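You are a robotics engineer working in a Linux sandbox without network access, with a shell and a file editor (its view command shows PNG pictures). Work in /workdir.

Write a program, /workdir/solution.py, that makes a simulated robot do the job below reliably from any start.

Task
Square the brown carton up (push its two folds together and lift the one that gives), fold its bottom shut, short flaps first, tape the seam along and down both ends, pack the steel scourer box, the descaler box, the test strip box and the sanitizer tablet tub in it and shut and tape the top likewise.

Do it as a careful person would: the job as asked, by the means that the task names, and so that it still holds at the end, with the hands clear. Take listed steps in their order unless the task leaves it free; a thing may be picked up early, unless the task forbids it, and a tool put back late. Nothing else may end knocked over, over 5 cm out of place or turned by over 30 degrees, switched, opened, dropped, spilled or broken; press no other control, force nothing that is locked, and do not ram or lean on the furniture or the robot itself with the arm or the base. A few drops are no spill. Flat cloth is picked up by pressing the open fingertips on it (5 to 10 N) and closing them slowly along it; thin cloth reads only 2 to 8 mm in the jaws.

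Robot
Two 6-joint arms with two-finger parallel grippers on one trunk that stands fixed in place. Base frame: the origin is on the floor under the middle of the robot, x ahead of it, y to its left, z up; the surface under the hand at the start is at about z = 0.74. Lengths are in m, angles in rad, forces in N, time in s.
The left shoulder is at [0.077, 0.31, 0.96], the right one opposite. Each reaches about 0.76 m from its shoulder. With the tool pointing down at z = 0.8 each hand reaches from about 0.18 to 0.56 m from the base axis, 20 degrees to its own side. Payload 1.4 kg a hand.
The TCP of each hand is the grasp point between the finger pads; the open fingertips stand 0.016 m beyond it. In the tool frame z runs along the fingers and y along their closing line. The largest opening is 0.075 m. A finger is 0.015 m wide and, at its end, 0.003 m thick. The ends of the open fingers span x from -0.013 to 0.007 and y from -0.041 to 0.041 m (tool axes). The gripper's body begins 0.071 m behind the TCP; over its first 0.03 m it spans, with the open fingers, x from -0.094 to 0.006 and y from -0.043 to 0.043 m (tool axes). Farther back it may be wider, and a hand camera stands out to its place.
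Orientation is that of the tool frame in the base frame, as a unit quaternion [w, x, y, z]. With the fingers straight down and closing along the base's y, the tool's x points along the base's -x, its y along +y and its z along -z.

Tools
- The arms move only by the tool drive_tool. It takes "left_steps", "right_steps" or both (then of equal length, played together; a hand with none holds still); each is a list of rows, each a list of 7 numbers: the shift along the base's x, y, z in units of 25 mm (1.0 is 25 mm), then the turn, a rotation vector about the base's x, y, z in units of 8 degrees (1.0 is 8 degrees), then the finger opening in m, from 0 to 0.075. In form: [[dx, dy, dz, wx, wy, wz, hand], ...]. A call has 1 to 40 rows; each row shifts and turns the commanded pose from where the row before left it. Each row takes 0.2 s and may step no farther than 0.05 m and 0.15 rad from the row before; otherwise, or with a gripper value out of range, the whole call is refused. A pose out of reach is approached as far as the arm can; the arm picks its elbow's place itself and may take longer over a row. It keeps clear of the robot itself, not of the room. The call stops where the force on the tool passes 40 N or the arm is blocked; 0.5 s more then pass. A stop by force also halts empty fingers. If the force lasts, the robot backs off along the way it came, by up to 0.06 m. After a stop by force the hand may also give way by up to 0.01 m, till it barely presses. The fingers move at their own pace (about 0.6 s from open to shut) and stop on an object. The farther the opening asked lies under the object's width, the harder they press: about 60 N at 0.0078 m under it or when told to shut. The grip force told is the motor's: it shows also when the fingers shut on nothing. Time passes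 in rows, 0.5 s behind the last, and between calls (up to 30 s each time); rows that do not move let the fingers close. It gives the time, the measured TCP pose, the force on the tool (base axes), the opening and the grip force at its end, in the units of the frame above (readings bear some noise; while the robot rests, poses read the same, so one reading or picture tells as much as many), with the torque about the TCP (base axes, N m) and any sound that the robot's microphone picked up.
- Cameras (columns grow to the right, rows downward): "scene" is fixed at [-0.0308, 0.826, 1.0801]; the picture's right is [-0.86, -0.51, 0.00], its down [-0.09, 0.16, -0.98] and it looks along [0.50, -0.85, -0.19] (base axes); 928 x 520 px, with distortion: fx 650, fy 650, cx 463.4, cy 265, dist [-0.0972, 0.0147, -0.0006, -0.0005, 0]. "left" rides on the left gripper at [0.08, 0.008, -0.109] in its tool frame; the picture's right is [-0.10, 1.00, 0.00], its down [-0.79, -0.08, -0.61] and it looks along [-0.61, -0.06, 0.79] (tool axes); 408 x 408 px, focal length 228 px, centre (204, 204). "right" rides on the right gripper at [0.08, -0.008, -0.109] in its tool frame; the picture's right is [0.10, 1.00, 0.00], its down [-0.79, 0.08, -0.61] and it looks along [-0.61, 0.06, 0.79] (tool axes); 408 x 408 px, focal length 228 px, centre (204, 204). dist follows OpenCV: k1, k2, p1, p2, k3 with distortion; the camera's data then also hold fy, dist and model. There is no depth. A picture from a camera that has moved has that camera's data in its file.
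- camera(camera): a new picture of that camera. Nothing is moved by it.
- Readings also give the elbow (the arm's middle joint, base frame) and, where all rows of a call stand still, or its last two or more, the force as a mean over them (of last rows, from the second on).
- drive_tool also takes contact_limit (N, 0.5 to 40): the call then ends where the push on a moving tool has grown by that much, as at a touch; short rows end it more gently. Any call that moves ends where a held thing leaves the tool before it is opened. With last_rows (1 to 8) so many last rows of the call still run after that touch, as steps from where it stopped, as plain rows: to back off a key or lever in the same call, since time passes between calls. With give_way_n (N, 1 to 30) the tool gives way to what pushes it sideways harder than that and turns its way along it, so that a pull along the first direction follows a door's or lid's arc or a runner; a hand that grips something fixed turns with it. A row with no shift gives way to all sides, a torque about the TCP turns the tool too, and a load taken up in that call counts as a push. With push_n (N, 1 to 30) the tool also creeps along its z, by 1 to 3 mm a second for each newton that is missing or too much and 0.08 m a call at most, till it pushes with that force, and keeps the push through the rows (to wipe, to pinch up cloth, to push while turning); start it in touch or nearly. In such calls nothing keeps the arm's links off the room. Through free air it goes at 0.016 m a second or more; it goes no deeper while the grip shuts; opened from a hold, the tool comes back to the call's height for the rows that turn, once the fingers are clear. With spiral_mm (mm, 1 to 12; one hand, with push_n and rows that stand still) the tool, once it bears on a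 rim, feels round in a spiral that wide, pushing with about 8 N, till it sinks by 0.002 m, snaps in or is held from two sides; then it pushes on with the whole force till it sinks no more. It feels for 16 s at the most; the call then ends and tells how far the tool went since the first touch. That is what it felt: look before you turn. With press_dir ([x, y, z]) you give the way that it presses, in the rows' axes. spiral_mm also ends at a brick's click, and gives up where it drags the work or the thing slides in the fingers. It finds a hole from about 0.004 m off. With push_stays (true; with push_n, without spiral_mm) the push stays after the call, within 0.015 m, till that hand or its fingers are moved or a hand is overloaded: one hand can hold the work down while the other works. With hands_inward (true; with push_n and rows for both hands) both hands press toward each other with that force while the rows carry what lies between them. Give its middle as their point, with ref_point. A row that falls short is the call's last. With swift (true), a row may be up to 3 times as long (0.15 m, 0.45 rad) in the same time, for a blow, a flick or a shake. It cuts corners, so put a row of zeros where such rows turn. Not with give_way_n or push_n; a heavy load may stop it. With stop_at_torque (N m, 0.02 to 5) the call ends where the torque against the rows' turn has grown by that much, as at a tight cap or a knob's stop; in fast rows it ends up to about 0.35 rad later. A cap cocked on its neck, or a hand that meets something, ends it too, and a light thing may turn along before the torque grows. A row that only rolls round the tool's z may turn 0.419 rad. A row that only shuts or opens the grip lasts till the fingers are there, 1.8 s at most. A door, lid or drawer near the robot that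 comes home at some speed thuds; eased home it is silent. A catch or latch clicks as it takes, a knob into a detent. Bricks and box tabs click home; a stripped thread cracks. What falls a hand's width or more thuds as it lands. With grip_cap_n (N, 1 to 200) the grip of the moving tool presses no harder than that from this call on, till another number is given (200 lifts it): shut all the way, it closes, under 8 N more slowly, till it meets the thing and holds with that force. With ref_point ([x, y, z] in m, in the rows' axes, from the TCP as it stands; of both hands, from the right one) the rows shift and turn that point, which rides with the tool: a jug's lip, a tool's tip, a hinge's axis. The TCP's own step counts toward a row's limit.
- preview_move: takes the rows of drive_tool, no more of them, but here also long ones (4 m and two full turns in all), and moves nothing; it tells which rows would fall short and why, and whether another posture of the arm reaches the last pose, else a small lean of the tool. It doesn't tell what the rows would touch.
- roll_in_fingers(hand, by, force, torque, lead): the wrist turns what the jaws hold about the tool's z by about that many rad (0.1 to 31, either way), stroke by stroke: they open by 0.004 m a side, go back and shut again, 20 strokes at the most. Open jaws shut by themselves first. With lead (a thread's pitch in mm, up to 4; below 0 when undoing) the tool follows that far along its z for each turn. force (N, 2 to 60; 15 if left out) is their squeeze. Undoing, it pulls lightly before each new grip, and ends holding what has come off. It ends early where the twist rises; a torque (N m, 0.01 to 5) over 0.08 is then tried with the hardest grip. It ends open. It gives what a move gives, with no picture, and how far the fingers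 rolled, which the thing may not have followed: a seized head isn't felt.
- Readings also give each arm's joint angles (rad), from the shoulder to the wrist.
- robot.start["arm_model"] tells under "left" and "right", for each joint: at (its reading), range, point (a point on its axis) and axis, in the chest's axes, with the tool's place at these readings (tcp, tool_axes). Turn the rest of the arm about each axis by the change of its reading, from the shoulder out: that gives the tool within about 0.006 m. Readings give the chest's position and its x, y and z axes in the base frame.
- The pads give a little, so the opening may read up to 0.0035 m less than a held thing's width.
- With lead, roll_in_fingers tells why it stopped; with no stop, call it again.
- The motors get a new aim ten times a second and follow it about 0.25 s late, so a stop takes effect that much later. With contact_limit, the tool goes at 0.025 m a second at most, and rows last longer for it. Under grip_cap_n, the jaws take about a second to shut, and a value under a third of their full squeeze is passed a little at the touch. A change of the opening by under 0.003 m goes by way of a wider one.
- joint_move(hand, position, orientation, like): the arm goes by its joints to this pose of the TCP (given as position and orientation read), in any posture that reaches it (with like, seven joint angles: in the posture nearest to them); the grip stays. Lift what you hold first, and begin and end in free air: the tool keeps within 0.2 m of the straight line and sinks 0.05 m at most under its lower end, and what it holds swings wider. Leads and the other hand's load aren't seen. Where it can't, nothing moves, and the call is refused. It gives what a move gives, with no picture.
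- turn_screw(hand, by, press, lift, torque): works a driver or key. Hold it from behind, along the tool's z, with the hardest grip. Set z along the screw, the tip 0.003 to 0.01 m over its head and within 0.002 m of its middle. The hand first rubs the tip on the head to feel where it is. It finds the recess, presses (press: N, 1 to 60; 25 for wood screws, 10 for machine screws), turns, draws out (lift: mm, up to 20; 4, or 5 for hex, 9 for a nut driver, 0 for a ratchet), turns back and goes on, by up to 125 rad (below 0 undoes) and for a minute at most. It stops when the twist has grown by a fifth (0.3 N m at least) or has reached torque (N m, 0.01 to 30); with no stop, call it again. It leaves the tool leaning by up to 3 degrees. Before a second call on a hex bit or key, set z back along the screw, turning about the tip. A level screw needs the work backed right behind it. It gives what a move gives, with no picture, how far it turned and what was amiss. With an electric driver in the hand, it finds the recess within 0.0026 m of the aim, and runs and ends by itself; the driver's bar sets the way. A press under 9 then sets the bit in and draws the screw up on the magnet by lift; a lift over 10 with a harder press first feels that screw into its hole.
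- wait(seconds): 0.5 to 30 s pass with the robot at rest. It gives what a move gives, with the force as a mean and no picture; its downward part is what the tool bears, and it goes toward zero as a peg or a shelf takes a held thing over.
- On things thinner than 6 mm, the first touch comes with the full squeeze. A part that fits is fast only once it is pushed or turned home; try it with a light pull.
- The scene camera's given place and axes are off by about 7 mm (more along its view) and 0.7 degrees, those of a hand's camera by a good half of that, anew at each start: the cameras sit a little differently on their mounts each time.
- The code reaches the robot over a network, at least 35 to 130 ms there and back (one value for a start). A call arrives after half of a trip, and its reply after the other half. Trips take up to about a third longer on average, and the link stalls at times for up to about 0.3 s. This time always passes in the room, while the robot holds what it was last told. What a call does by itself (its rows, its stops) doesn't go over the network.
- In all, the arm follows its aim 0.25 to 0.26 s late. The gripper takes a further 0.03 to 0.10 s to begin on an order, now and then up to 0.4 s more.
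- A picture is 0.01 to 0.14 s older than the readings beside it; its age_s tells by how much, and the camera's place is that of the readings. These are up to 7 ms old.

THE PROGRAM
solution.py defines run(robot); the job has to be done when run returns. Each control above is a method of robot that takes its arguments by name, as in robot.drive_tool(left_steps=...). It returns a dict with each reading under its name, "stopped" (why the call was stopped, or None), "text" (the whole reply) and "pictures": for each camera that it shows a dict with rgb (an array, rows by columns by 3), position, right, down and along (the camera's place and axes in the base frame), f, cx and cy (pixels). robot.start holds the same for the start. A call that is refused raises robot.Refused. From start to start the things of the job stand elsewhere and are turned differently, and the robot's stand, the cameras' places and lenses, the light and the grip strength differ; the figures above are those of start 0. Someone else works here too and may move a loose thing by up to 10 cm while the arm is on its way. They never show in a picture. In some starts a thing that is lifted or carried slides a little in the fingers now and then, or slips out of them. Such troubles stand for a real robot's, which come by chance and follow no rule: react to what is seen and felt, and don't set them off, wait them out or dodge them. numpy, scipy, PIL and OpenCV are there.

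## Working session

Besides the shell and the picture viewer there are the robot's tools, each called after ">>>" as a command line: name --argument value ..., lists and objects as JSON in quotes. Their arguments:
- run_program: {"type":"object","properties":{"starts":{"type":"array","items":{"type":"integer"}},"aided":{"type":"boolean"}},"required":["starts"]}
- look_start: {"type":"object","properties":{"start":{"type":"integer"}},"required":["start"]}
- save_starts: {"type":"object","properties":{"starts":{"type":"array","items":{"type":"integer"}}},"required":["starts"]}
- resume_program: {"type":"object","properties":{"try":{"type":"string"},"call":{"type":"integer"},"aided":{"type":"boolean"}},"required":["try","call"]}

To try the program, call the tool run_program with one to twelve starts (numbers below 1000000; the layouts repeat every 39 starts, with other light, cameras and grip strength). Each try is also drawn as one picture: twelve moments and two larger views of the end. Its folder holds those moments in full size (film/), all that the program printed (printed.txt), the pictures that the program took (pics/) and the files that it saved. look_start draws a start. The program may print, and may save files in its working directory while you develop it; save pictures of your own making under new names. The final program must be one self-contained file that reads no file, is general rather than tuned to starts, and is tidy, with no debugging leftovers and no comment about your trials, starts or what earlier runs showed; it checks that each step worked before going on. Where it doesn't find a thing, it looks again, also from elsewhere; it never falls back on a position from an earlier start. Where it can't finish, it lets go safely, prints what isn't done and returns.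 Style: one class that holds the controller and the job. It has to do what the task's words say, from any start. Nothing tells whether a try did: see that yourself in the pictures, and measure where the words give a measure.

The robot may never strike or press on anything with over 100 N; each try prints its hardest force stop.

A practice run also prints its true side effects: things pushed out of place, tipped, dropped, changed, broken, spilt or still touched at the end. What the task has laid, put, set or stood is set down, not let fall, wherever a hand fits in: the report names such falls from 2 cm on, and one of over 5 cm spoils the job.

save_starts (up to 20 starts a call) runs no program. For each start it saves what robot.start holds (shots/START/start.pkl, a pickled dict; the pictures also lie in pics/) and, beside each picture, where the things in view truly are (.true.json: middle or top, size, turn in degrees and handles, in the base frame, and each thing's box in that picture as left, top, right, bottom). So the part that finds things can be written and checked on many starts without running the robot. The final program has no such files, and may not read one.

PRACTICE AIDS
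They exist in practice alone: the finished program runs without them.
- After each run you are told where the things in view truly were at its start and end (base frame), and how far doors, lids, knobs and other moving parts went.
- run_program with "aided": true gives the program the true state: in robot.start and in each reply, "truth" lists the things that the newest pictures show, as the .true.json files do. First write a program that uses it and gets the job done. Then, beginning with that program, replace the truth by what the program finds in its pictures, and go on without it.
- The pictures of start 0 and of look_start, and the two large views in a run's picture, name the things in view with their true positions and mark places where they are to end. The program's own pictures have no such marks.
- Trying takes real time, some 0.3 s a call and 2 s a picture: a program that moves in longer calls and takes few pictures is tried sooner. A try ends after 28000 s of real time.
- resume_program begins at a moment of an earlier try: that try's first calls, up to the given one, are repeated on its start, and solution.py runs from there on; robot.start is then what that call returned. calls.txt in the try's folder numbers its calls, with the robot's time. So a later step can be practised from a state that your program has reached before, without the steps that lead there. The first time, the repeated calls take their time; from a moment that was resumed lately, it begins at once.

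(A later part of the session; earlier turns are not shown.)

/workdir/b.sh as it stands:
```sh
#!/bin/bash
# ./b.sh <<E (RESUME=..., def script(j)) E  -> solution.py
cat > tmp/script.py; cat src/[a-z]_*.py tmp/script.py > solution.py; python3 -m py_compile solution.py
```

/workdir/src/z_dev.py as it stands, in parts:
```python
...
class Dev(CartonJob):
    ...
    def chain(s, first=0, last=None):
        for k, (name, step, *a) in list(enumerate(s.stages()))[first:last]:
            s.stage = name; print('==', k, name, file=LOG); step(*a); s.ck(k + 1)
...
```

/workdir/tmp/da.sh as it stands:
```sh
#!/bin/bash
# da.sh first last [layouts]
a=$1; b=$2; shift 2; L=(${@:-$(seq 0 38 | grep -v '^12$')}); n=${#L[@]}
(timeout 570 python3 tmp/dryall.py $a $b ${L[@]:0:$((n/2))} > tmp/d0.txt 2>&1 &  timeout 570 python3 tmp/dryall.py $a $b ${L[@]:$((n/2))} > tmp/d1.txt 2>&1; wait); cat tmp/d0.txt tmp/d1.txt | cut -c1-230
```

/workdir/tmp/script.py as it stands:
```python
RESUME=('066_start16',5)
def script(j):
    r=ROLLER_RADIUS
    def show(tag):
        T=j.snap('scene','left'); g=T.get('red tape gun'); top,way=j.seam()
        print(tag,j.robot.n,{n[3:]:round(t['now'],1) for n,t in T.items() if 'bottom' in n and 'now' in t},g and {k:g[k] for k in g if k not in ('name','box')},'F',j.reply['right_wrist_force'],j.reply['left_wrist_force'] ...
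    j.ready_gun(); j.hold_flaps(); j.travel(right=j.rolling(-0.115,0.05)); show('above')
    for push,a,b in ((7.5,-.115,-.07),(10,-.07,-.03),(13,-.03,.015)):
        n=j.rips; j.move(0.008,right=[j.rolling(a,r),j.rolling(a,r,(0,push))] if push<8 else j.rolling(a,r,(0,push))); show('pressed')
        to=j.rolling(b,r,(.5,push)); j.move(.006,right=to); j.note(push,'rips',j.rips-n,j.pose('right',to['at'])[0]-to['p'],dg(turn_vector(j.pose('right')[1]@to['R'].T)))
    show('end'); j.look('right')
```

```bash
cd /workdir
./b.sh <<'E'
RESUME=None
def script(j): j.chain()
E
tmp/da.sh 1 11 0 32 2>&1 | cut -c1-200
```

```text
0 == 1 laying the tape gun ready
CK 2 9 t=17
== 2 squaring the carton up
shift 0    9 plan plan_squaring 8.8e-05 -0.03 -0.00935 12.7 -31 0 18 -40 0 5 0 5 | 0.00 0.6s 
   16 found [0, 6, 3] [0, 8, -3] h [747, 0]
   18 span [0]
CK 3 31 t=70
== 3 turning its bottom up
   32 plan stand_up -0.0436 51.5 15 | 0.06 0.1s 
CK 4 40 t=95
== 4 folding its bottom shut
   40 plan fold_short_flaps 30.2 -1.66 -2.58 73.7 36.8 34.9 25.9 -57.5 14.3 78.9 -28.8 -14.2 | 0.18 0.6s 
   45 plan fold_long_flaps -0.0259 13.2 -20.4 -32.1 39.6 -21.2 31.7 44 -61 4.61 42.9 -38 40.5 | 0.05 5.2s 
CK 5 58 t=147
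== 5 taping its bottom
   77 tape ###########
   100 plan turn_round 45.8 -32.2 -63.1 47.1 -5.93 8.02 32.1 24.1 0.596 52.2 28 54.8 | 0.18 4.0s 
   103 plan turn_round 50 -14.5 -51 49.1 -22.3 -14.1 49.5 39.7 16.6 50.4 9.75 58 | 0.25 0.4s 
   118 tape ###########
CK 6 141 t=344
== 6 standing it upright
   141 plan carry_carton 31.2 50 29.7 -43.5 13.5 30.5 -43.2 14.9 | 0.01 0.3s 
   149 plan stand_up -0.0339 44.5 15 | 0.02 0.1s 
CK 7 157 t=389
== 7 packing it
   158 plan plan_carry 6.38 0.209 0.115 -0.402 5.07 14 2.35 | 0.05 0.1s 
   165 down [0, 0, 0] 0.055
   170 plan plan_carry 50.2 0.00533 9.32 4.91 -0.0221 -0.582 | 0.19 0.1s 
   170 plan plan_carry -11 -0.304 12 -8 -6 12 | 0.85 0.2s l joints [0, 6] 0.9; l things [4, 41] 0.5
   170 plan plan_carry 37.9 -0.069 1.19e-05 3.9e-07 0.673 13.1 -1.77 | 0.67 0.2s r things [6, 41] 0.7; r joints [2, 3] 0.0
   170 plan plan_carry 24.3 -0.257 11 7.91 -1.84e-17 12.7 -8 | 0.72 0.2s r things [6, 41] 0.7; r joints [0, 5] 0.3
   170 plan plan_carry 50.2 -0.0223 9.36 4.84 0.0149 0 | 0.19 0.1s 
   170 plan plan_carry 24.3 -0.253 12 -5.67 -0.00205 12.7 -8 | 0.72 0.2s r things [6, 41] 0.7; r joints [0, 5] 0.6
   170 plan plan_carry 50.2 0.471 8.88 5.82 0.0895 3.62 | 0.22 0.1s 
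   170 plan plan_carry -18 0.0893 9.86 -7.97 0 0 | 0.28 0.1s 
   170 plan plan_carry 34.5 0.0548 12 2.63 1.1 13.3 -7.99 | 0.65 0.2s r things [6, 41] 0.6; r platform [1, 37] 0.4
   170 plan plan_carry 50.2 -0.0223 9.36 4.84 0.0149 0 | 0.19 0.1s 
   170 plan plan_carry -12.6 -0.465 12 -8 -6 12 | 0.89 0.2s l joints [0, 6] 0.9; l things [4, 41] 0.6
   170 plan plan_carry 37.9 -0.0691 2.3e-05 7.1e-07 0.673 13.1 -1.77 | 0.67 0.2s r things [6, 41] 0.7; r joints [2, 3] 0.0
   170 plan plan_carry 28.7 -0.277 5.53 5.2 -6.16e-15 12.7 -3.91 | 0.71 0.1s r things [6, 41] 0.7; r joints [0, 5] 0.3
   170 plan plan_carry 50.2 -0.0223 9.36 4.84 0.0149 -6.79e-07 | 0.19 0.1s 
   170 plan plan_carry 26.6 -0.196 12 -4.26 -0.000417 12.8 -8 | 0.70 0.2s r things [6, 41] 0.7; r joints [0, 5] 0.4
   170 plan plan_carry 50.4 0.104 8.66 5.46 0.0164 0.739 | 0.20 0.1s 
   170 plan plan_carry -18 0.0894 9.87 -7.96 0 0 | 0.28 0.1s 
   170 plan plan_carry 37.2 -0.0497 1.6 0.248 0.734 13.1 -2.95 | 0.66 0.1s r things [6, 41] 0.7; r platform [1, 37] 0.1
   170 plan plan_carry 50.2 -0.0221 9.36 4.84 0.0144 -3.28e-07 | 0.19 0.1s 
   170 plan plan_carry 37.8 -0.0717 0.0017 0.0139 0.667 13 -1.79 | 0.67 0.1s r things [6, 41] 0.7; r joints [2, 3] 0.0
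   170 plan plan_carry 21.6 -0.415 8.7 8 -1.11e-15 12.5 -5.73 | 0.72 0.2s r things [6, 41] 0.7; r joints [0, 5] 0.4
   170 plan plan_carry 50.2 -0.0227 9.37 4.84 0.0163 5.57e-07 | 0.19 0.1s 
   170 plan plan_carry 28 -0.161 12 -3.2 -7.44e-05 12.9 -7.99 | 0.69 0.1s r things [6, 41] 0.7; r joints [0, 5] 0.3
   170 plan plan_carry 50.3 0.117 9.3 5 -0.539 -0.827 | 0.20 0.1s 
   170 plan plan_carry -18 0.114 9.76 -7.97 -0.255 0.695 | 0.27 0.1s 
   170 plan plan_carry 37.2 -0.0497 1.6 0.248 0.734 13.1 -2.95 | 0.66 0.1s r things [6, 41] 0.7; r platform [1, 37] 0.1
   178 down [0, 0, 0] 0.05
   181 plan plan_carry 34.5 0.0548 12 2.63 1.1 13.3 -7.99 | 0.65 0.2s r things [6, 41] 0.6; r platform [1, 37] 0.4
   188 down [0, 0, 0] 0.05
   193 plan plan_carry 41.7 -0.113 8.82 6.24 -0.92 -12 -1.49 | 0.39 0.1s 
   200 down [0, 0, 0] 0.04
   205 plan plan_carry 54.1 -0.0446 -0.014 0.277 -0.16 -1.11 | 0.18 0.2s 
   205 plan plan_carry 4.9 0.0667 -7.6e-17 1.27e-19 1.67 -12 1.9 | 0.70 0.2s r things [6, 41] 0.7; r joints [2, 3] 0.0
   205 plan plan_carry 54.1 -0.0398 -0.938 0.195 0.0952 -7.76e-07 | 0.18 0.2s 
   205 plan plan_carry 4.9 0.0667 -7.6e-17 1.27e-19 1.67 -12 1.9 | 0.70 0.2s r things [6, 41] 0.7; r joints [2, 3] 0.0
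   205 plan plan_carry 54.9 0.499 -0.471 -0.857 -0.524 12 | 0.85 0.3s l platform [2, 37] 0.9; l joints [0, 6] 0.3
   205 plan plan_carry 54.1 -0.0398 -0.938 0.195 0.0952 2.3e-07 | 0.18 0.2s 
   205 plan plan_carry 4.9 0.0667 1.3e-17 -2.38e-18 1.67 -12 1.9 | 0.70 0.2s r things [6, 41] 0.7; r joints [2, 3] 0.0
   205 plan plan_carry 54.1 -0.0398 -0.938 0.195 0.0952 4.15e-07 | 0.18 0.2s 
   205 plan plan_carry 4.9 0.0667 1.3e-17 -2.38e-18 1.67 -12 1.9 | 0.70 0.2s r things [6, 41] 0.7; r joints [2, 3] 0.0
   205 plan plan_carry 54.3 0.0785 0.223 0.144 0.103 6.63 | 0.21 0.2s 
   205 plan plan_carry 4.9 0.0667 1.3e-17 -2.38e-18 1.67 -12 1.9 | 0.70 0.2s r things [6, 41] 0.7; r joints [2, 3] 0.0
   205 plan plan_carry 54.1 -0.0514 -0.244 0.0754 0.0401 5.97e-09 | 0.18 0.2s 
   205 plan plan_carry 5.01 0.0689 -1.62 -0.0114 1.67 -12 1.99 | 0.70 0.2s r things [6, 41] 0.7; r joints [2, 3] 0.0
   205 plan plan_carry 54.1 -0.0527 0.139 -0.0992 0.0447 2.84e-07 | 0.18 0.2s 
   205 plan plan_carry 5.01 0.0689 -1.62 -0.0114 1.67 -12 1.99 | 0.70 0.2s r things [6, 41] 0.7; r joints [2, 3] 0.0
   205 plan plan_carry 54.6 0.225 0.432 0.334 -2.29 2.52 | 0.22 0.2s 
   205 plan plan_carry 5.01 0.0689 -1.62 -0.0114 1.67 -12 1.99 | 0.70 0.2s r things [6, 41] 0.7; r joints [2, 3] 0.0
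   213 down [0, 0, 0] 0.05
   216 plan plan_carry 5.01 0.0689 -1.62 -0.0114 1.67 -12 1.99 | 0.70 0.2s r things [6, 41] 0.7; r joints [2, 3] 0.0
   223 down [0, 0, 0] 0.05
CK 8 227 t=598
== 8 folding its top shut
   227 plan fold_short_flaps 33.4 0.987 -2.97 70 4.08 -14 37.7 -27.7 0.23 73.3 -20.4 -12.6 | 0.03 0.8s 
   232 plan fold_long_flaps -0.0277 14.9 -33.2 17.6 44.4 -22.1 -17.6 45 -56.5 -4.68 44.3 -31.8 -17 | 0.07 1.1s 
CK 9 245 t=651
== 9 taping its top
   264 tape ###########
   287 plan turn_round 53.5 -28.4 -58.4 44.7 -10.9 -1.85 30.2 44.4 -10.1 52.5 26.2 56.3 | 0.20 3.3s 
   290 plan turn_round 49.8 -14.4 -51 49.1 -22.1 -13.7 54.2 43.8 31.1 52.3 9.58 55.3 | 0.26 0.5s 
   305 tape ###########
CK 10 328 t=850
== 10 putting the tape gun back
CK 11 339 t=874
ok spot [399, -200] -74 42s sim 874
32 == 1 laying the tape gun ready
CK 2 9 t=17
== 2 squaring the carton up
shift 34    9 plan plan_squaring 0.0146 -0.0259 -3.04 -10.9 -29.4 -4.13 4.19 -37.5 -0.145 6.07 -0.181 6.34 | 0.09 0.8s 
   16 found [-3, 5, 3] [-3, 7, -3] h [747, 0]
   18 span [0]
CK 3 31 t=73
== 3 turning its bottom up
   32 plan stand_up -0.00804 56.3 27 | 1.47 0.7s l posts [0, 44] 1.5; l things [2, 13] 0.9
(carry)    33 plan carry_carton 28.5 38.4 29.2 -43.8 13.2 35 -45 0 | 0.02 0.3s 
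   41 plan stand_up -0.0108 57.6 21.7 | 0.49 0.1s 
CK 4 49 t=121
== 4 folding its bottom shut
   49 plan fold_short_flaps 29.4 -0.981 -2.93 75.4 28 27.8 25.8 -56.8 14.1 79.1 -29.6 -13.2 | 0.18 0.7s 
   54 plan fold_long_flaps -0.0248 14.2 -22.4 -25.7 40 -23 30.1 44.2 -60.5 3.8 42.4 -38.1 40.4 | 0.04 6.1s 
CK 5 67 t=173
== 5 taping its bottom
   86 tape ###########
   109 plan turn_round 48.2 -30.4 -60.2 46.3 -6.75 4.47 34.1 25.2 -2.97 51.9 26.8 57.4 | 0.18 3.8s 
   112 plan turn_round 49.6 -13.6 -50.9 49 -21.1 -13.5 49.5 39.8 16.6 50.4 9.78 58 | 0.25 0.4s 
   127 tape ###########
CK 6 150 t=370
== 6 standing it upright
   150 plan carry_carton 31.2 50 29.9 -43.6 13.9 30.1 -43.5 14.5 | 0.01 0.3s 
   158 plan stand_up -0.0319 43.2 15 | 0.01 0.0s 
CK 7 166 t=415
== 7 packing it
   167 plan plan_carry 5.94 0.221 -6.15 6.86 4.49 14 1.72 | 0.23 0.1s 
   174 down [0, 0, 0] 0.055
   179 plan plan_carry 37.9 -0.0686 2.3e-05 7.1e-07 0.802 13 -1.77 | 0.67 0.1s r things [6, 41] 0.7; r joints [2, 3] -0.1
   186 down [0, 0, 0] 0.05
   191 plan plan_carry 40.5 -0.127 2.16e-17 -3.35e-17 -0.819 -12 -2.12 | 0.38 0.1s 
   198 down [0, 0, 0] 0.04
   203 plan plan_carry 37.5 0.254 -0.0976 -0.681 -5.99 -12 | 0.80 0.3s l platform [5, 37] 0.8; l joints [0, 6] 0.6
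   203 plan plan_carry 4.91 0.0668 -5.37e-17 -1.38e-18 1.41 -12 1.9 | 0.70 0.2s r things [6, 41] 0.7; r joints [2, 3] 0.0
   203 plan plan_carry 39.9 -0.00684 -0.82 -0.0172 0 0 | 0.03 0.1s 
   203 plan plan_carry 4.91 0.0668 -5.37e-17 -1.38e-18 1.41 -12 1.9 | 0.70 0.2s r things [6, 41] 0.7; r joints [2, 3] 0.0
   203 plan plan_carry 37.5 0.254 -0.0976 -0.681 -5.99 -12 | 0.80 0.3s l platform [3, 37] 0.8; l joints [0, 6] 0.6
   203 plan plan_carry 39.9 -0.00684 -0.82 -0.0172 0 0 | 0.03 0.1s 
   203 plan plan_carry 4.91 0.0668 -5.37e-17 -1.38e-18 1.41 -12 1.9 | 0.70 0.2s r things [6, 41] 0.7; r joints [2, 3] 0.0
   203 plan plan_carry 39.7 0.0498 0.151 -0.00199 -0.657 -9.91 | 0.07 0.1s 
   203 plan plan_carry 4.91 0.0668 -5.37e-17 -1.38e-18 1.41 -12 1.9 | 0.70 0.2s r things [6, 41] 0.7; r joints [2, 3] 0.0
   203 plan plan_carry 39.9 -0.00684 -0.82 -0.0172 0 0 | 0.03 0.1s 
   203 plan plan_carry 4.91 0.0668 -5.37e-17 -1.38e-18 1.41 -12 1.9 | 0.70 0.2s r things [6, 41] 0.7; r joints [2, 3] 0.0
   211 down [0, 0, 0] 0.05
   214 plan plan_carry 4.91 0.0668 -5.37e-17 -1.38e-18 1.41 -12 1.9 | 0.70 0.2s r things [6, 41] 0.7; r joints [2, 3] 0.0
   221 down [0, 0, 0] 0.05
CK 8 225 t=594
== 8 folding its top shut
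   225 plan fold_short_flaps 33 0.0609 -0.359 68.4 0.243 -1.68 39.4 -26 1.74 73.4 -21 -5.92 | 0.03 0.8s 
   230 plan fold_long_flaps -0.0281 18.2 -33 15.9 46.1 -22 -19.9 45.1 -54.3 -7.45 45.9 -31 -19 | 0.05 1.0s 
CK 9 243 t=647
== 9 taping its top
   262 tape ###########
   285 plan turn_round 53.5 -27.7 -58.4 44.7 -10.2 -1.99 30.7 47.7 -12.7 51.8 26.5 56.3 | 0.20 3.2s 
   288 plan turn_round 47.7 -15.5 -50.9 49.5 -26.2 -5.72 55.4 41.7 32.7 52.1 10.4 54.9 | 0.28 0.4s 
   303 tape ###########
CK 10 326 t=846
== 10 putting the tape gun back
CK 11 337 t=869
ok spot [390, -200] -74 41s sim 869 | stand_up 1.5 l posts [0, 44] 1.5; l things [2, 13] 0.9
```

>>> run_program --starts '[0,1,3,5,8,13,16,19,25,30,32,37]' --aided true

```text
start 0: the program ran to its end; ended at 562 s after 253 calls; force stops 0; side effects: none; picture: runs/070_start0/film.png
truly, at the start (base frame, m): brown carton middle [0.491, -0.115, 0.742], turned -90.0 degrees; steel scourer box middle [0.343, 0.089, 0.762], turned -90.0 degrees; brown carton inside top [0.441, -0.114, 0.828], turned -90.0 degrees; descaler box middle [0.61, 0.111, 0.758], turned -96.0 degrees; test strip box middle [0.467, 0.094, 0.753], turned -38.0 degrees; sanitizer tablet tub middle [0.708, 0.07, 0.762], turned 6.0 degrees; brown carton front bottom flap middle [0.392, -0.114, 0.742], turned to 0.0 degrees (shut 90.0, open 0.0); brown carton left bottom flap middle [0.396, -0.079, 0.749], turned to 0.0 degrees (shut 90.0, open 0.0); brown carton back bottom flap middle [0.391, -0.284, 0.752], turned to 0.0 degrees (shut 90.0, open 0.0); brown carton left wall middle [0.491, -0.079, 0.749], turned to 2.0 degrees (shut 90.0, open 0.0); brown carton right bottom flap middle [0.395, -0.319, 0.745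], turned to -0.0 degrees (shut 90.0, open 0.0); brown carton back wall middle [0.49, -0.284, 0.752], turned to 178.0 degrees (shut 90.0, open 0.0); blue tea towel middle [0.482, 0.352, 0.764], its own corners [[0.42, 0.448, 0.742], [0.438, 0.317, 0.741], [0.462, 0.25, 0.742], [0.618, 0.431, 0.742]], 27% lying open; brown carton left top flap middle [0.586, -0.08, 0.749], turned to 0.0 degrees (shut 90.0, open 0.0); brown carton front top flap middle [0.589, -0.115, 0.742], turned to 0.0 degrees (shut 90.0, open 0.0); brown carton back top flap middle [0.589, -0.285, 0.752], turned to 0.0 degrees (shut 90.0, open 0.0)
truly, at the end (base frame, m): brown carton middle [0.32, -0.238, 0.797], turned 106.0 degrees; steel scourer box middle [0.343, 0.089, 0.762], turned -90.0 degrees; descaler box middle [0.61, 0.111, 0.758], turned -96.0 degrees; test strip box middle [0.467, 0.094, 0.753], turned -38.0 degrees; sanitizer tablet tub middle [0.708, 0.07, 0.762], turned 6.0 degrees; brown carton front top flap middle [0.32, -0.238, 0.896], turned to 0.3 degrees (shut 90.0, open 0.0); brown carton left top flap middle [0.436, -0.328, 0.892], turned to -0.0 degrees (shut 90.0, open 0.0); brown carton back top flap middle [0.485, -0.185, 0.896], turned to 0.1 degrees (shut 90.0, open 0.0); brown carton right top flap middle [0.369, -0.094, 0.892], turned to -0.0 degrees (shut 90.0, open 0.0); brown carton left wall middle [0.436, -0.328, 0.797], turned to 87.7 degrees (shut 90.0, open 0.0); brown carton back wall middle [0.485, -0.185, 0.797], turned to 92.3 degrees (shut 90.0, open 0.0); brown carton right wall middle [0.369, -0.094, 0.797], turned to 87.7 degrees (shut 90.0, open 0.0); brown carton front bottom flap middle [0.361, -0.226, 0.742], turned to 90.4 degrees (shut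 90.0, open 0.0); brown carton left bottom flap middle [0.422, -0.288, 0.751], turned to 97.3 degrees (shut 90.0, open 0.0); brown carton right bottom flap middle [0.383, -0.135, 0.747], turned to 92.0 degrees (shut 90.0, open 0.0); brown carton back bottom flap middle [0.443, -0.196, 0.742], turned to 90.2 degrees (shut 90.0, open 0.0)
truly, parts that move: brown carton front bottom flap turns from 90 (shut) to 0 (open) degrees: 0 at the start, -1.5 to 90.5 on the way, 90.4 at the end; brown carton left bottom flap turns from 90 (shut) to 0 (open) degrees: 0 at the start, 0 to 166.9 on the way, 97.3 at the end; brown carton back bottom flap turns from 90 (shut) to 0 (open) degrees: 0 at the start, -9.2 to 90.5 on the way, 90.2 at the end; brown carton left wall turns from 90 (shut) to 0 (open) degrees: 2 at the start, 2 to 135 on the way, 87.7 at the end; brown carton right bottom flap turns from 90 (shut) to 0 (open) degrees: -0 at the start, -0 to 158.4 on the way, 92 at the end; brown carton back wall turns from 90 (shut) to 0 (open) degrees: 178 at the start, 45 to 178 on the way, 92.3 at the end; brown carton left top flap turns from 90 (shut) to 0 (open) degrees: 0 at the start, 0 to 0 on the way, -0 at the end; brown carton front top flap turns from 90 (shut) to 0 (open) degrees: 0 at the start, -2.3 to 2.1 on the way, 0.3 at the end
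END 253 packing it Failed('the sanitizer tablet tub cannot be found')

start 1: the program ran to its end; ended at 287 s after 127 calls; force stops 0; side effects: none; picture: runs/070_start1/film.png
truly, at the start (base frame, m): brown carton middle [0.346, -0.127, 0.742], turned -77.0 degrees; steel scourer box middle [0.237, 0.113, 0.762], turned 82.0 degrees; brown carton inside top [0.298, -0.138, 0.828], turned -77.0 degrees; descaler box middle [0.411, 0.077, 0.758], turned 177.0 degrees; test strip box middle [0.375, 0.175, 0.753], turned -10.0 degrees; sanitizer tablet tub middle [0.574, 0.072, 0.762], turned 130.0 degrees; brown carton left wall middle [0.339, -0.093, 0.749], turned to 2.0 degrees (shut 90.0, open 0.0); brown carton left bottom flap middle [0.246, -0.114, 0.749], turned to 0.0 degrees (shut 90.0, open 0.0); blue tea towel middle [0.382, 0.352, 0.764], its own corners [[0.32, 0.448, 0.742], [0.338, 0.317, 0.741], [0.362, 0.25, 0.742], [0.518, 0.431, 0.742]], 27% lying open; brown carton front bottom flap middle [0.25, -0.149, 0.742], turned to 0.0 degrees (shut 90.0, open 0.0); brown carton left top flap middle [0.431, -0.072, 0.749], turned to 0.0 degrees (shut 90.0, open 0.0); brown carton front top flap middle [0.443, -0.106, 0.742], turned to 0.0 degrees (shut 90.0, open 0.0); brown carton back wall middle [0.384, -0.293, 0.752], turned to 178.0 degrees (shut 90.0, open 0.0); brown carton back bottom flap middle [0.287, -0.315, 0.752], turned to 0.0 degrees (shut 90.0, open 0.0); brown carton back top flap middle [0.48, -0.271, 0.752], turned to 0.0 degrees (shut 90.0, open 0.0); red tape gun middle [0.395, -0.482, 0.769], turned 1.0 degrees
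truly, at the end (base frame, m): brown carton middle [0.326, -0.27, 0.881], turned -21.0 degrees; steel scourer box middle [0.237, 0.113, 0.762], turned 82.0 degrees; brown carton inside top [0.356, -0.189, 0.931], turned -21.0 degrees; descaler box middle [0.411, 0.077, 0.758], turned 178.0 degrees; test strip box middle [0.375, 0.175, 0.753], turned -10.0 degrees; sanitizer tablet tub middle [0.574, 0.072, 0.762], turned 130.0 degrees; brown carton front bottom flap middle [0.326, -0.271, 0.98], turned to -0.7 degrees (shut 90.0, open 0.0); brown carton left bottom flap middle [0.291, -0.189, 0.976], turned to 1.4 degrees (shut 90.0, open 0.0); brown carton left wall middle [0.29, -0.189, 0.881], turned to 45.4 degrees (shut 90.0, open 0.0); brown carton back bottom flap middle [0.483, -0.191, 0.98], turned to -6.1 degrees (shut 90.0, open 0.0); brown carton back wall middle [0.481, -0.195, 0.881], turned to 134.6 degrees (shut 90.0, open 0.0); brown carton right bottom flap middle [0.516, -0.276, 0.976], turned to 0.9 degrees (shut 90.0, open 0.0); brown carton left top flap middle [0.29, -0.189, 0.787], turned to 0.1 degrees (shut 90.0, open 0.0); brown carton front top flap middle [0.326, -0.27, 0.783], turned to -0.2 degrees (shut 90.0, open 0.0); brown carton right wall middle [0.517, -0.276, 0.881], turned to 45.4 degrees (shut 90.0, open 0.0); brown carton back top flap middle [0.481, -0.195, 0.783], turned to -0.4 degrees (shut 90.0, open 0.0)
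truly, parts that move: brown carton left wall turns from 90 (shut) to 0 (open) degrees: 2 at the start, 2 to 135 on the way, 45.4 at the end; brown carton left bottom flap turns from 90 (shut) to 0 (open) degrees: 0 at the start, 0 to 4.1 on the way, 1.4 at the end; brown carton front bottom flap turns from 90 (shut) to 0 (open) degrees: 0 at the start, -4.9 to 0.9 on the way, -0.7 at the end; brown carton left top flap turns from 90 (shut) to 0 (open) degrees: 0 at the start, 0 to 1.3 on the way, 0.1 at the end; brown carton front top flap turns from 90 (shut) to 0 (open) degrees: 0 at the start, -0.2 to 1.6 on the way, -0.2 at the end; brown carton back wall turns from 90 (shut) to 0 (open) degrees: 178 at the start, 45 to 178 on the way, 134.6 at the end; brown carton back bottom flap turns from 90 (shut) to 0 (open) degrees: 0 at the start, -20 to 0.5 on the way, -6.1 at the end; brown carton back top flap turns from 90 (shut) to 0 (open) degrees: 0 at the start, -1.9 to 0 on the way, -0.4 at the end
85 fold_short_flaps Trouble: a short flap does not go down.
92 fold_short_flaps Trouble: there is no room for the arms.
99 fold_short_flaps Trouble: there is no room for the arms.
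106 fold_short_flaps Trouble: there is no room for the arms.
113 fold_short_flaps Trouble: there is no room for the arms.
120 fold_short_flaps Trouble: there is no room for the arms.
END 127 folding its bottom shut Failed('the flaps do not stay folded')

start 3: the program ran to its end; ended at 251 s after 102 calls; force stops 0; side effects: none; picture: runs/070_start3/film.png
truly, at the start (base frame, m): brown carton middle [0.34, -0.165, 0.742], turned -90.0 degrees; steel scourer box middle [0.192, 0.04, 0.762], turned 178.0 degrees; brown carton inside top [0.29, -0.165, 0.828], turned -90.0 degrees; descaler box middle [0.37, 0.012, 0.758], turned 173.0 degrees; test strip box middle [0.31, 0.125, 0.753], turned -51.0 degrees; sanitizer tablet tub middle [0.525, 0.105, 0.762], turned -16.0 degrees; brown carton back wall middle [0.34, -0.335, 0.752], turned to 178.0 degrees (shut 90.0, open 0.0); blue tea towel middle [0.332, 0.302, 0.764], its own corners [[0.27, 0.398, 0.742], [0.288, 0.267, 0.741], [0.312, 0.2, 0.742], [0.468, 0.381, 0.742]], 27% lying open; brown carton back bottom flap middle [0.241, -0.335, 0.752], turned to 0.0 degrees (shut 90.0, open 0.0); brown carton left wall middle [0.34, -0.13, 0.749], turned to 2.0 degrees (shut 90.0, open 0.0); brown carton front bottom flap middle [0.241, -0.165, 0.742], turned to 0.0 degrees (shut 90.0, open 0.0); brown carton left bottom flap middle [0.245, -0.13, 0.749], turned to 0.0 degrees (shut 90.0, open 0.0); brown carton back top flap middle [0.439, -0.335, 0.752], turned to 0.0 degrees (shut 90.0, open 0.0); brown carton front top flap middle [0.439, -0.165, 0.742], turned to 0.0 degrees (shut 90.0, open 0.0); brown carton left top flap middle [0.435, -0.13, 0.749], turned to 0.0 degrees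 (shut 90.0, open 0.0); red tape gun middle [0.349, -0.54, 0.769], turned 0.0 degrees
truly, at the end (base frame, m): brown carton middle [0.34, -0.165, 0.742], turned -90.0 degrees; steel scourer box middle [0.192, 0.04, 0.762], turned 178.0 degrees; brown carton inside top [0.29, -0.165, 0.828], turned -90.0 degrees; descaler box middle [0.37, 0.012, 0.758], turned 173.0 degrees; test strip box middle [0.31, 0.125, 0.753], turned -51.0 degrees; sanitizer tablet tub middle [0.525, 0.105, 0.762], turned -16.0 degrees; brown carton back wall middle [0.34, -0.335, 0.752], turned to 178.0 degrees (shut 90.0, open 0.0); brown carton back top flap middle [0.439, -0.335, 0.752], turned to 0.0 degrees (shut 90.0, open 0.0); brown carton back bottom flap middle [0.241, -0.335, 0.752], turned to 0.0 degrees (shut 90.0, open 0.0); brown carton left wall middle [0.34, -0.13, 0.749], turned to 2.0 degrees (shut 90.0, open 0.0); brown carton front top flap middle [0.439, -0.165, 0.742], turned to 0.0 degrees (shut 90.0, open 0.0); brown carton front bottom flap middle [0.241, -0.165, 0.742], turned to 0.0 degrees (shut 90.0, open 0.0); brown carton left top flap middle [0.435, -0.13, 0.749], turned to 0.0 degrees (shut 90.0, open 0.0); brown carton left bottom flap middle [0.245, -0.13, 0.749], turned to 0.0 degrees (shut 90.0, open 0.0); red tape gun middle [0.349, -0.54, 0.769], turned 0.0 degrees; blue tea towel middle [0.332, 0.302, 0.764], its own corners [[0.27, 0.398, 0.742], [0.288, 0.267, 0.741], [0.312, 0.2, 0.742], [0.468, 0.381, 0.742]], 27% lying open
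truly, parts that move: brown carton back wall turns from 90 (shut) to 0 (open) degrees: 178 at the start, 178 to 178 on the way, 178 at the end; brown carton back bottom flap turns from 90 (shut) to 0 (open) degrees: 0 at the start, 0 to 0 on the way, 0 at the end; brown carton left wall turns from 90 (shut) to 0 (open) degrees: 2 at the start, 2 to 2 on the way, 2 at the end; brown carton front bottom flap turns from 90 (shut) to 0 (open) degrees: 0 at the start, 0 to 0 on the way, 0 at the end; brown carton left bottom flap turns from 90 (shut) to 0 (open) degrees: 0 at the start, 0 to 0 on the way, 0 at the end; brown carton back top flap turns from 90 (shut) to 0 (open) degrees: 0 at the start, 0 to 0 on the way, 0 at the end; brown carton front top flap turns from 90 (shut) to 0 (open) degrees: 0 at the start, 0 to 0 on the way, 0 at the end; brown carton left top flap turns from 90 (shut) to 0 (open) degrees: 0 at the start, 0 to 0 on the way, 0 at the end
31 survey Trouble: the steel scourer box cannot be found.
65 survey Trouble: the steel scourer box cannot be found.
99 survey Trouble: the steel scourer box cannot be found.
END 102 finding the things Failed('a step has failed three times')

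start 5: the program ran to its end; ended at 1204 s after 589 calls; force stops 0; side effects: none; picture: runs/070_start5/film.png
truly, at the start (base frame, m): brown carton middle [0.492, 0.012, 0.742], turned -111.0 degrees; steel scourer box middle [0.35, 0.253, 0.762], turned -80.0 degrees; brown carton inside top [0.446, 0.03, 0.828], turned -111.0 degrees; descaler box middle [0.56, 0.266, 0.758], turned 30.0 degrees; test strip box middle [0.441, 0.224, 0.753], turned -99.0 degrees; sanitizer tablet tub middle [0.748, 0.148, 0.762], turned 171.0 degrees; brown carton back bottom flap middle [0.338, -0.11, 0.752], turned to 0.0 degrees (shut 90.0, open 0.0); brown carton right bottom flap middle [0.328, -0.144, 0.745], turned to -0.0 degrees (shut 90.0, open 0.0); brown carton front bottom flap middle [0.4, 0.048, 0.742], turned to 0.0 degrees (shut 90.0, open 0.0); brown carton left bottom flap middle [0.416, 0.079, 0.749], turned to 0.0 degrees (shut 90.0, open 0.0); brown carton back wall middle [0.43, -0.146, 0.752], turned to 178.0 degrees (shut 90.0, open 0.0); brown carton left wall middle [0.505, 0.045, 0.749], turned to 2.0 degrees (shut 90.0, open 0.0); brown carton back top flap middle [0.522, -0.182, 0.752], turned to 0.0 degrees (shut 90.0, open 0.0); blue tea towel middle [0.482, 0.452, 0.764], its own corners [[0.42, 0.548, 0.742], [0.437, 0.417, 0.741], [0.462, 0.351, 0.742], [0.618, 0.532, 0.742]], 27% lying open; brown carton front top flap middle [0.584, -0.024, 0.742], turned to 0.0 degrees (shut 90.0, open 0.0); brown carton left top flap middle [0.593, 0.01, 0.749], turned to 0.0 degrees (shut 90.0, open 0.0)
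truly, at the end (base frame, m): brown carton middle [0.258, -0.255, 0.797], turned 116.0 degrees; test strip box middle [0.328, -0.298, 0.76], turned 114.0 degrees; brown carton front top flap middle [0.289, -0.24, 0.879], turned to 52.9 degrees (shut 90.0, open 0.0); brown carton right top flap middle [0.302, -0.146, 0.851], turned to 87.3 degrees (shut 90.0, open 0.0); brown carton back top flap middle [0.401, -0.185, 0.893], turned to 20.6 degrees (shut 90.0, open 0.0); brown carton left top flap middle [0.371, -0.287, 0.851], turned to 87.7 degrees (shut 90.0, open 0.0); brown carton right wall middle [0.283, -0.107, 0.797], turned to 89.7 degrees (shut 90.0, open 0.0); brown carton back wall middle [0.414, -0.178, 0.797], turned to 90.3 degrees (shut 90.0, open 0.0); brown carton left wall middle [0.39, -0.326, 0.797], turned to 89.7 degrees (shut 90.0, open 0.0)
truly, parts that move: brown carton back bottom flap turns from 90 (shut) to 0 (open) degrees: 0 at the start, -7.9 to 90.3 on the way, 90 at the end; brown carton right bottom flap turns from 90 (shut) to 0 (open) degrees: -0 at the start, -0 to 151.5 on the way, 89.7 at the end; brown carton front bottom flap turns from 90 (shut) to 0 (open) degrees: 0 at the start, -1.5 to 90.5 on the way, 90 at the end; brown carton left bottom flap turns from 90 (shut) to 0 (open) degrees: 0 at the start, 0 to 164.5 on the way, 89.7 at the end; brown carton back wall turns from 90 (shut) to 0 (open) degrees: 178 at the start, 45 to 178 on the way, 90.3 at the end; brown carton left wall turns from 90 (shut) to 0 (open) degrees: 2 at the start, 2 to 135 on the way, 89.7 at the end; brown carton back top flap turns from 90 (shut) to 0 (open) degrees: 0 at the start, -10.4 to 44.6 on the way, 20.6 at the end; brown carton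 front top flap turns from 90 (shut) to 0 (open) degrees: 0 at the start, -2.4 to 90.2 on the way, 52.9 at the end
41 stand_gun Trouble: a move was stopped (out of reach).
474 fold_long_flaps Trouble: a move was stopped (stopped in row 4 (left hand): the arm was blocked (hand on something outside); the commanded pose is now the measured one).
END 589 folding its top shut Failed('the flaps do not stay folded')

start 8: the program ran to its end; ended at 750 s after 349 calls; force stops 0; side effects: none; picture: runs/070_start8/film.png
truly, at the start (base frame, m): brown carton middle [0.39, -0.165, 0.742], turned -90.0 degrees; steel scourer box middle [0.263, 0.018, 0.762], turned 106.0 degrees; brown carton inside top [0.34, -0.165, 0.828], turned -90.0 degrees; descaler box middle [0.454, 0.034, 0.758], turned -130.0 degrees; test strip box middle [0.321, 0.119, 0.753], turned -21.0 degrees; sanitizer tablet tub middle [0.557, 0.027, 0.762], turned -147.0 degrees; brown carton front bottom flap middle [0.291, -0.165, 0.742], turned to 0.0 degrees (shut 90.0, open 0.0); brown carton left bottom flap middle [0.295, -0.13, 0.749], turned to 0.0 degrees (shut 90.0, open 0.0); brown carton back bottom flap middle [0.291, -0.335, 0.752], turned to 0.0 degrees (shut 90.0, open 0.0); brown carton left wall middle [0.39, -0.13, 0.749], turned to 2.0 degrees (shut 90.0, open 0.0); brown carton back wall middle [0.39, -0.335, 0.752], turned to 178.0 degrees (shut 90.0, open 0.0); brown carton front top flap middle [0.489, -0.165, 0.742], turned to 0.0 degrees (shut 90.0, open 0.0); brown carton left top flap middle [0.485, -0.13, 0.749], turned to 0.0 degrees (shut 90.0, open 0.0); brown carton back top flap middle [0.489, -0.335, 0.752], turned to 0.0 degrees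 (shut 90.0, open 0.0); blue tea towel middle [0.382, 0.302, 0.764], its own corners [[0.32, 0.398, 0.742], [0.338, 0.267, 0.741], [0.362, 0.2, 0.742], [0.518, 0.381, 0.742]], 27% lying open; red tape gun middle [0.399, -0.54, 0.769], turned 0.0 degrees
truly, at the end (base frame, m): brown carton middle [0.317, -0.229, 0.797], turned 108.0 degrees; steel scourer box middle [0.439, -0.187, 0.77], turned -74.0 degrees; brown carton inside top [0.4, -0.202, 0.748], turned 108.0 degrees; descaler box middle [0.339, -0.146, 0.765], turned -75.0 degrees; test strip box middle [0.383, -0.289, 0.76], turned 109.0 degrees; sanitizer tablet tub middle [0.285, 0.006, 0.764], turned 133.0 degrees; brown carton front top flap middle [0.317, -0.229, 0.896], turned to -0.7 degrees (shut 90.0, open 0.0); brown carton left top flap middle [0.437, -0.314, 0.892], turned to 0.0 degrees (shut 90.0, open 0.0); brown carton back top flap middle [0.481, -0.168, 0.896], turned to -1.5 degrees (shut 90.0, open 0.0); brown carton right top flap middle [0.36, -0.083, 0.892], turned to -0.0 degrees (shut 90.0, open 0.0); brown carton left wall middle [0.437, -0.314, 0.797], turned to 87.7 degrees (shut 90.0, open 0.0); brown carton back wall middle [0.48, -0.168, 0.797], turned to 92.3 degrees (shut 90.0, open 0.0); brown carton right wall middle [0.36, -0.083, 0.797], turned to 87.7 degrees (shut 90.0, open 0.0); brown carton front bottom flap middle [0.358, -0.215, 0.742], turned to 90.3 degrees (shut 90.0, open 0.0); brown carton left bottom flap middle [0.422, -0.274, 0.746], turned to 90.0 degrees (shut 90.0, open 0.0); brown carton back bottom flap middle [0.439, -0.182, 0.742], turned to 90.2 degrees (shut 90.0, open 0.0)
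truly, parts that move: brown carton front bottom flap turns from 90 (shut) to 0 (open) degrees: 0 at the start, -0.7 to 90.5 on the way, 90.3 at the end; brown carton left bottom flap turns from 90 (shut) to 0 (open) degrees: 0 at the start, 0 to 168.2 on the way, 90 at the end; brown carton back bottom flap turns from 90 (shut) to 0 (open) degrees: 0 at the start, -14.5 to 90.5 on the way, 90.2 at the end; brown carton left wall turns from 90 (shut) to 0 (open) degrees: 2 at the start, 2 to 135 on the way, 87.7 at the end; brown carton back wall turns from 90 (shut) to 0 (open) degrees: 178 at the start, 45 to 178 on the way, 92.3 at the end; brown carton front top flap turns from 90 (shut) to 0 (open) degrees: 0 at the start, -0.7 to 1.7 on the way, -0.7 at the end; brown carton left top flap turns from 90 (shut) to 0 (open) degrees: 0 at the start, 0 to 0 on the way, 0 at the end; brown carton back top flap turns from 90 (shut) to 0 (open) degrees: 0 at the start, -11 to 1.6 on the way, -1.5 at the end
329 pack_next Trouble: the sanitizer tablet tub is not in the fingers.
END 349 packing it Failed('the sanitizer tablet tub cannot be found')

start 13: the program ran to its end; ended at 1098 s after 509 calls; force stops 0; side effects: none; picture: runs/070_start13/film.png
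truly, at the start (base frame, m): steel scourer box middle [0.348, 0.128, 0.762], turned -85.0 degrees; brown carton inside top [0.305, -0.199, 0.828], turned -74.0 degrees; descaler box middle [0.537, 0.026, 0.758], turned -72.0 degrees; test strip box middle [0.356, 0.026, 0.753], turned 152.0 degrees; sanitizer tablet tub middle [0.712, 0.075, 0.762], turned 91.0 degrees; brown carton left wall middle [0.343, -0.151, 0.749], turned to 2.0 degrees (shut 90.0, open 0.0); brown carton left bottom flap middle [0.252, -0.177, 0.749], turned to 0.0 degrees (shut 90.0, open 0.0); brown carton front bottom flap middle [0.258, -0.212, 0.742], turned to 0.0 degrees (shut 90.0, open 0.0); brown carton left top flap middle [0.435, -0.125, 0.749], turned to 0.0 degrees (shut 90.0, open 0.0); brown carton front top flap middle [0.448, -0.158, 0.742], turned to 0.0 degrees (shut 90.0, open 0.0); brown carton back wall middle [0.4, -0.348, 0.752], turned to 178.0 degrees (shut 90.0, open 0.0); blue tea towel middle [0.432, 0.302, 0.764], its own corners [[0.37, 0.398, 0.742], [0.388, 0.267, 0.741], [0.412, 0.2, 0.742], [0.568, 0.381, 0.742]], 27% lying open; brown carton back bottom flap middle [0.305, -0.376, 0.752], turned to 0.0 degrees (shut 90.0, open 0.0); brown carton back top flap middle [0.495, -0.321, 0.752], turned to 0.0 degrees (shut 90.0, open 0.0); carton leaflet middle [0.737, -0.195, 0.873], turned -82.0 degrees; red tape gun middle [0.521, -0.521, 0.769], turned -8.0 degrees
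truly, at the end (base frame, m): brown carton middle [0.496, -0.172, 0.797], turned -69.0 degrees; brown carton right top flap middle [0.443, -0.278, 0.849], turned to 90.0 degrees (shut 90.0, open 0.0); brown carton back top flap middle [0.375, -0.221, 0.853], turned to 90.1 degrees (shut 90.0, open 0.0); brown carton right wall middle [0.459, -0.318, 0.797], turned to 89.1 degrees (shut 90.0, open 0.0); brown carton back wall middle [0.335, -0.237, 0.797], turned to 90.9 degrees (shut 90.0, open 0.0); brown carton front top flap middle [0.456, -0.187, 0.853], turned to 90.2 degrees (shut 90.0, open 0.0); blue tea towel middle [0.432, 0.302, 0.764], its own corners [[0.37, 0.398, 0.742], [0.388, 0.267, 0.741], [0.412, 0.2, 0.742], [0.568, 0.381, 0.742]], 27% lying open; red tape gun middle [0.52, -0.524, 0.769], turned -10.0 degrees; brown carton left top flap middle [0.387, -0.131, 0.849], turned to 90.0 degrees (shut 90.0, open 0.0)
truly, parts that move: brown carton left wall turns from 90 (shut) to 0 (open) degrees: 2 at the start, 2 to 132.7 on the way, 89.1 at the end; brown carton left bottom flap turns from 90 (shut) to 0 (open) degrees: 0 at the start, 0 to 167 on the way, 89.7 at the end; brown carton front bottom flap turns from 90 (shut) to 0 (open) degrees: 0 at the start, -1.5 to 90.5 on the way, 90 at the end; brown carton left top flap turns from 90 (shut) to 0 (open) degrees: 0 at the start, 0 to 141.2 on the way, 90 at the end; brown carton front top flap turns from 90 (shut) to 0 (open) degrees: 0 at the start, -1.7 to 90.3 on the way, 90.2 at the end; brown carton back wall turns from 90 (shut) to 0 (open) degrees: 178 at the start, 47.3 to 178 on the way, 90.9 at the end; brown carton back bottom flap turns from 90 (shut) to 0 (open) degrees: 0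 at the start, -15 to 90.4 on the way, 90 at the end; brown carton back top flap turns from 90 (shut) to 0 (open) degrees: 0 at the start, -11.2 to 90.3 on the way, 90.1 at the end
done 509

start 16: the program ran to its end; ended at 583 s after 287 calls; force stops 0; side effects: none; picture: runs/070_start16/film.png
truly, at the start (base frame, m): brown carton middle [0.468, -0.086, 0.742], turned -83.0 degrees; steel scourer box middle [0.255, -0.062, 0.762], turned 60.0 degrees; brown carton inside top [0.419, -0.092, 0.828], turned -83.0 degrees; descaler box middle [0.629, 0.106, 0.758], turned 1.0 degrees; test strip box middle [0.274, 0.116, 0.753], turned 153.0 degrees; sanitizer tablet tub middle [0.525, 0.151, 0.762], turned 75.0 degrees; brown carton back bottom flap middle [0.39, -0.266, 0.752], turned to 0.0 degrees (shut 90.0, open 0.0); brown carton front bottom flap middle [0.37, -0.098, 0.742], turned to 0.0 degrees (shut 90.0, open 0.0); brown carton left bottom flap middle [0.369, -0.062, 0.749], turned to 0.0 degrees (shut 90.0, open 0.0); brown carton back wall middle [0.488, -0.254, 0.752], turned to 178.0 degrees (shut 90.0, open 0.0); brown carton left wall middle [0.464, -0.051, 0.749], turned to 2.0 degrees (shut 90.0, open 0.0); blue tea towel middle [0.382, 0.352, 0.764], its own corners [[0.32, 0.448, 0.742], [0.338, 0.317, 0.741], [0.362, 0.25, 0.742], [0.518, 0.431, 0.742]], 27% lying open; brown carton back top flap middle [0.586, -0.243, 0.752], turned to 0.0 degrees (shut 90.0, open 0.0); brown carton front top flap middle [0.566, -0.074, 0.742], turned to 0.0 degrees (shut 90.0, open 0.0); brown carton left top flap middle [0.558, -0.039, 0.749], turned to 0.0 degrees (shut 90.0, open 0.0); red tape gun middle [0.472, -0.453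, 0.769], turned 5.0 degrees
truly, at the end (base frame, m): brown carton middle [0.501, -0.205, 0.881], turned 107.0 degrees; steel scourer box middle [0.249, -0.062, 0.762], turned 64.0 degrees; brown carton inside top [0.418, -0.229, 0.931], turned 107.0 degrees; descaler box middle [0.629, 0.106, 0.758], turned 1.0 degrees; test strip box middle [0.274, 0.116, 0.753], turned 153.0 degrees; brown carton right bottom flap middle [0.394, -0.151, 0.933], turned to 90.8 degrees (shut 90.0, open 0.0); brown carton right wall middle [0.383, -0.11, 0.881], turned to 87.9 degrees (shut 90.0, open 0.0); brown carton left bottom flap middle [0.441, -0.302, 0.927], turned to 98.2 degrees (shut 90.0, open 0.0); brown carton left wall middle [0.452, -0.343, 0.881], turned to 87.9 degrees (shut 90.0, open 0.0); brown carton back wall middle [0.333, -0.248, 0.881], turned to 92.1 degrees (shut 90.0, open 0.0); brown carton back bottom flap middle [0.375, -0.236, 0.937], turned to 90.3 degrees (shut 90.0, open 0.0); brown carton front bottom flap middle [0.46, -0.217, 0.937], turned to 90.3 degrees (shut 90.0, open 0.0); brown carton left top flap middle [0.452, -0.343, 0.787], turned to -0.0 degrees (shut 90.0, open 0.0); brown carton back top flap middle [0.334, -0.248, 0.783], turned to 1.3 degrees (shut 90.0, open 0.0); brown carton right top flap middle [0.383, -0.11, 0.787], turned to -0.0 degrees (shut 90.0, open 0.0); brown carton front top flap middle [0.501, -0.205, 0.783], turned to 0.7 degrees (shut 90.0, open 0.0)
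truly, parts that move: brown carton back bottom flap turns from 90 (shut) to 0 (open) degrees: 0 at the start, -10.3 to 90.3 on the way, 90.3 at the end; brown carton front bottom flap turns from 90 (shut) to 0 (open) degrees: 0 at the start, -1.4 to 90.4 on the way, 90.3 at the end; brown carton left bottom flap turns from 90 (shut) to 0 (open) degrees: 0 at the start, 0 to 162.5 on the way, 98.2 at the end; brown carton back wall turns from 90 (shut) to 0 (open) degrees: 178 at the start, 45 to 178 on the way, 92.1 at the end; brown carton left wall turns from 90 (shut) to 0 (open) degrees: 2 at the start, 2 to 135 on the way, 87.9 at the end; brown carton back top flap turns from 90 (shut) to 0 (open) degrees: 0 at the start, 0 to 2.7 on the way, 1.3 at the end; brown carton front top flap turns from 90 (shut) to 0 (open) degrees: 0 at the start, -0.7 to 1.6 on the way, 0.7 at the end; brown carton left top flap turns from 90 (shut) to 0 (open) degrees: 0 at the start, 0 to 0 on the way, -0 at the end
216 tape_end Trouble: a move was stopped (stopped in row 25 (right hand): the held thing left the tool; the commanded pose is now the measured one).
232 tape_end Trouble: the tape gun cannot be found.
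247 tape_end Trouble: the tape gun cannot be found.
262 put_gun Trouble: the tape gun cannot be found.
273 put_gun Trouble: the tape gun cannot be found.
284 put_gun Trouble: the tape gun cannot be found.
END 287 taping its bottom Failed('a step has failed three times')

start 19: the program ran to its end; ended at 1105 s after 522 calls; force stops 0; side effects: none; picture: runs/070_start19/film.png
truly, at the start (base frame, m): brown carton middle [0.409, -0.07, 0.742], turned -70.0 degrees; steel scourer box middle [0.315, 0.126, 0.762], turned -169.0 degrees; brown carton inside top [0.363, -0.087, 0.828], turned -70.0 degrees; descaler box middle [0.445, 0.158, 0.758], turned -52.0 degrees; test strip box middle [0.546, 0.154, 0.753], turned 81.0 degrees; sanitizer tablet tub middle [0.647, 0.135, 0.762], turned 1.0 degrees; brown carton left bottom flap middle [0.308, -0.07, 0.749], turned to 0.0 degrees (shut 90.0, open 0.0); brown carton front bottom flap middle [0.316, -0.104, 0.742], turned to 0.0 degrees (shut 90.0, open 0.0); brown carton left wall middle [0.397, -0.037, 0.749], turned to 2.0 degrees (shut 90.0, open 0.0); brown carton back bottom flap middle [0.374, -0.264, 0.752], turned to 0.0 degrees (shut 90.0, open 0.0); brown carton back wall middle [0.467, -0.23, 0.752], turned to 178.0 degrees (shut 90.0, open 0.0); brown carton left top flap middle [0.486, -0.005, 0.749], turned to 0.0 degrees (shut 90.0, open 0.0); brown carton front top flap middle [0.502, -0.036, 0.742], turned to 0.0 degrees (shut 90.0, open 0.0); brown carton right bottom flap middle [0.39, -0.295, 0.745], turned to -0.0 degrees (shut 90.0, open 0.0); brown carton back top flap middle [0.56, -0.196, 0.752], turned to 0.0 degrees (shut 90.0, open 0.0); brown carton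 right top flap middle [0.568, -0.23, 0.745], turned to -0.0 degrees (shut 90.0, open 0.0)
truly, at the end (base frame, m): brown carton middle [0.485, -0.156, 0.797], turned -69.0 degrees; brown carton right top flap middle [0.432, -0.26, 0.849], turned to 89.9 degrees (shut 90.0, open 0.0); blue tea towel middle [0.432, 0.402, 0.764], its own corners [[0.37, 0.498, 0.742], [0.388, 0.367, 0.741], [0.412, 0.3, 0.742], [0.568, 0.481, 0.742]], 27% lying open; brown carton back top flap middle [0.363, -0.203, 0.853], turned to 90.0 degrees (shut 90.0, open 0.0); brown carton right wall middle [0.447, -0.301, 0.797], turned to 89.8 degrees (shut 90.0, open 0.0); red tape gun middle [0.432, -0.417, 0.769], turned -9.0 degrees; brown carton front top flap middle [0.445, -0.171, 0.853], turned to 90.2 degrees (shut 90.0, open 0.0); brown carton back wall middle [0.323, -0.218, 0.797], turned to 90.2 degrees (shut 90.0, open 0.0); brown carton left top flap middle [0.376, -0.113, 0.849], turned to 89.9 degrees (shut 90.0, open 0.0); brown carton back bottom flap middle [0.363, -0.203, 0.742], turned to 90.0 degrees (shut 90.0, open 0.0)
truly, parts that move: brown carton left bottom flap turns from 90 (shut) to 0 (open) degrees: 0 at the start, 0 to 163.1 on the way, 89.7 at the end; brown carton front bottom flap turns from 90 (shut) to 0 (open) degrees: 0 at the start, -1.4 to 90.5 on the way, 90 at the end; brown carton left wall turns from 90 (shut) to 0 (open) degrees: 2 at the start, 2 to 135 on the way, 89.8 at the end; brown carton back bottom flap turns from 90 (shut) to 0 (open) degrees: 0 at the start, -14 to 90.3 on the way, 90 at the end; brown carton back wall turns from 90 (shut) to 0 (open) degrees: 178 at the start, 45 to 178 on the way, 90.2 at the end; brown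 carton left top flap turns from 90 (shut) to 0 (open) degrees: 0 at the start, 0 to 137.4 on the way, 89.9 at the end; brown carton front top flap turns from 90 (shut) to 0 (open) degrees: 0 at the start, -2.7 to 90.3 on the way, 90.2 at the end; brown carton right bottom flap turns from 90 (shut) to 0 (open) degrees: -0 at the start, -0 to 150.5 on the way, 89.7 at the end
done 522

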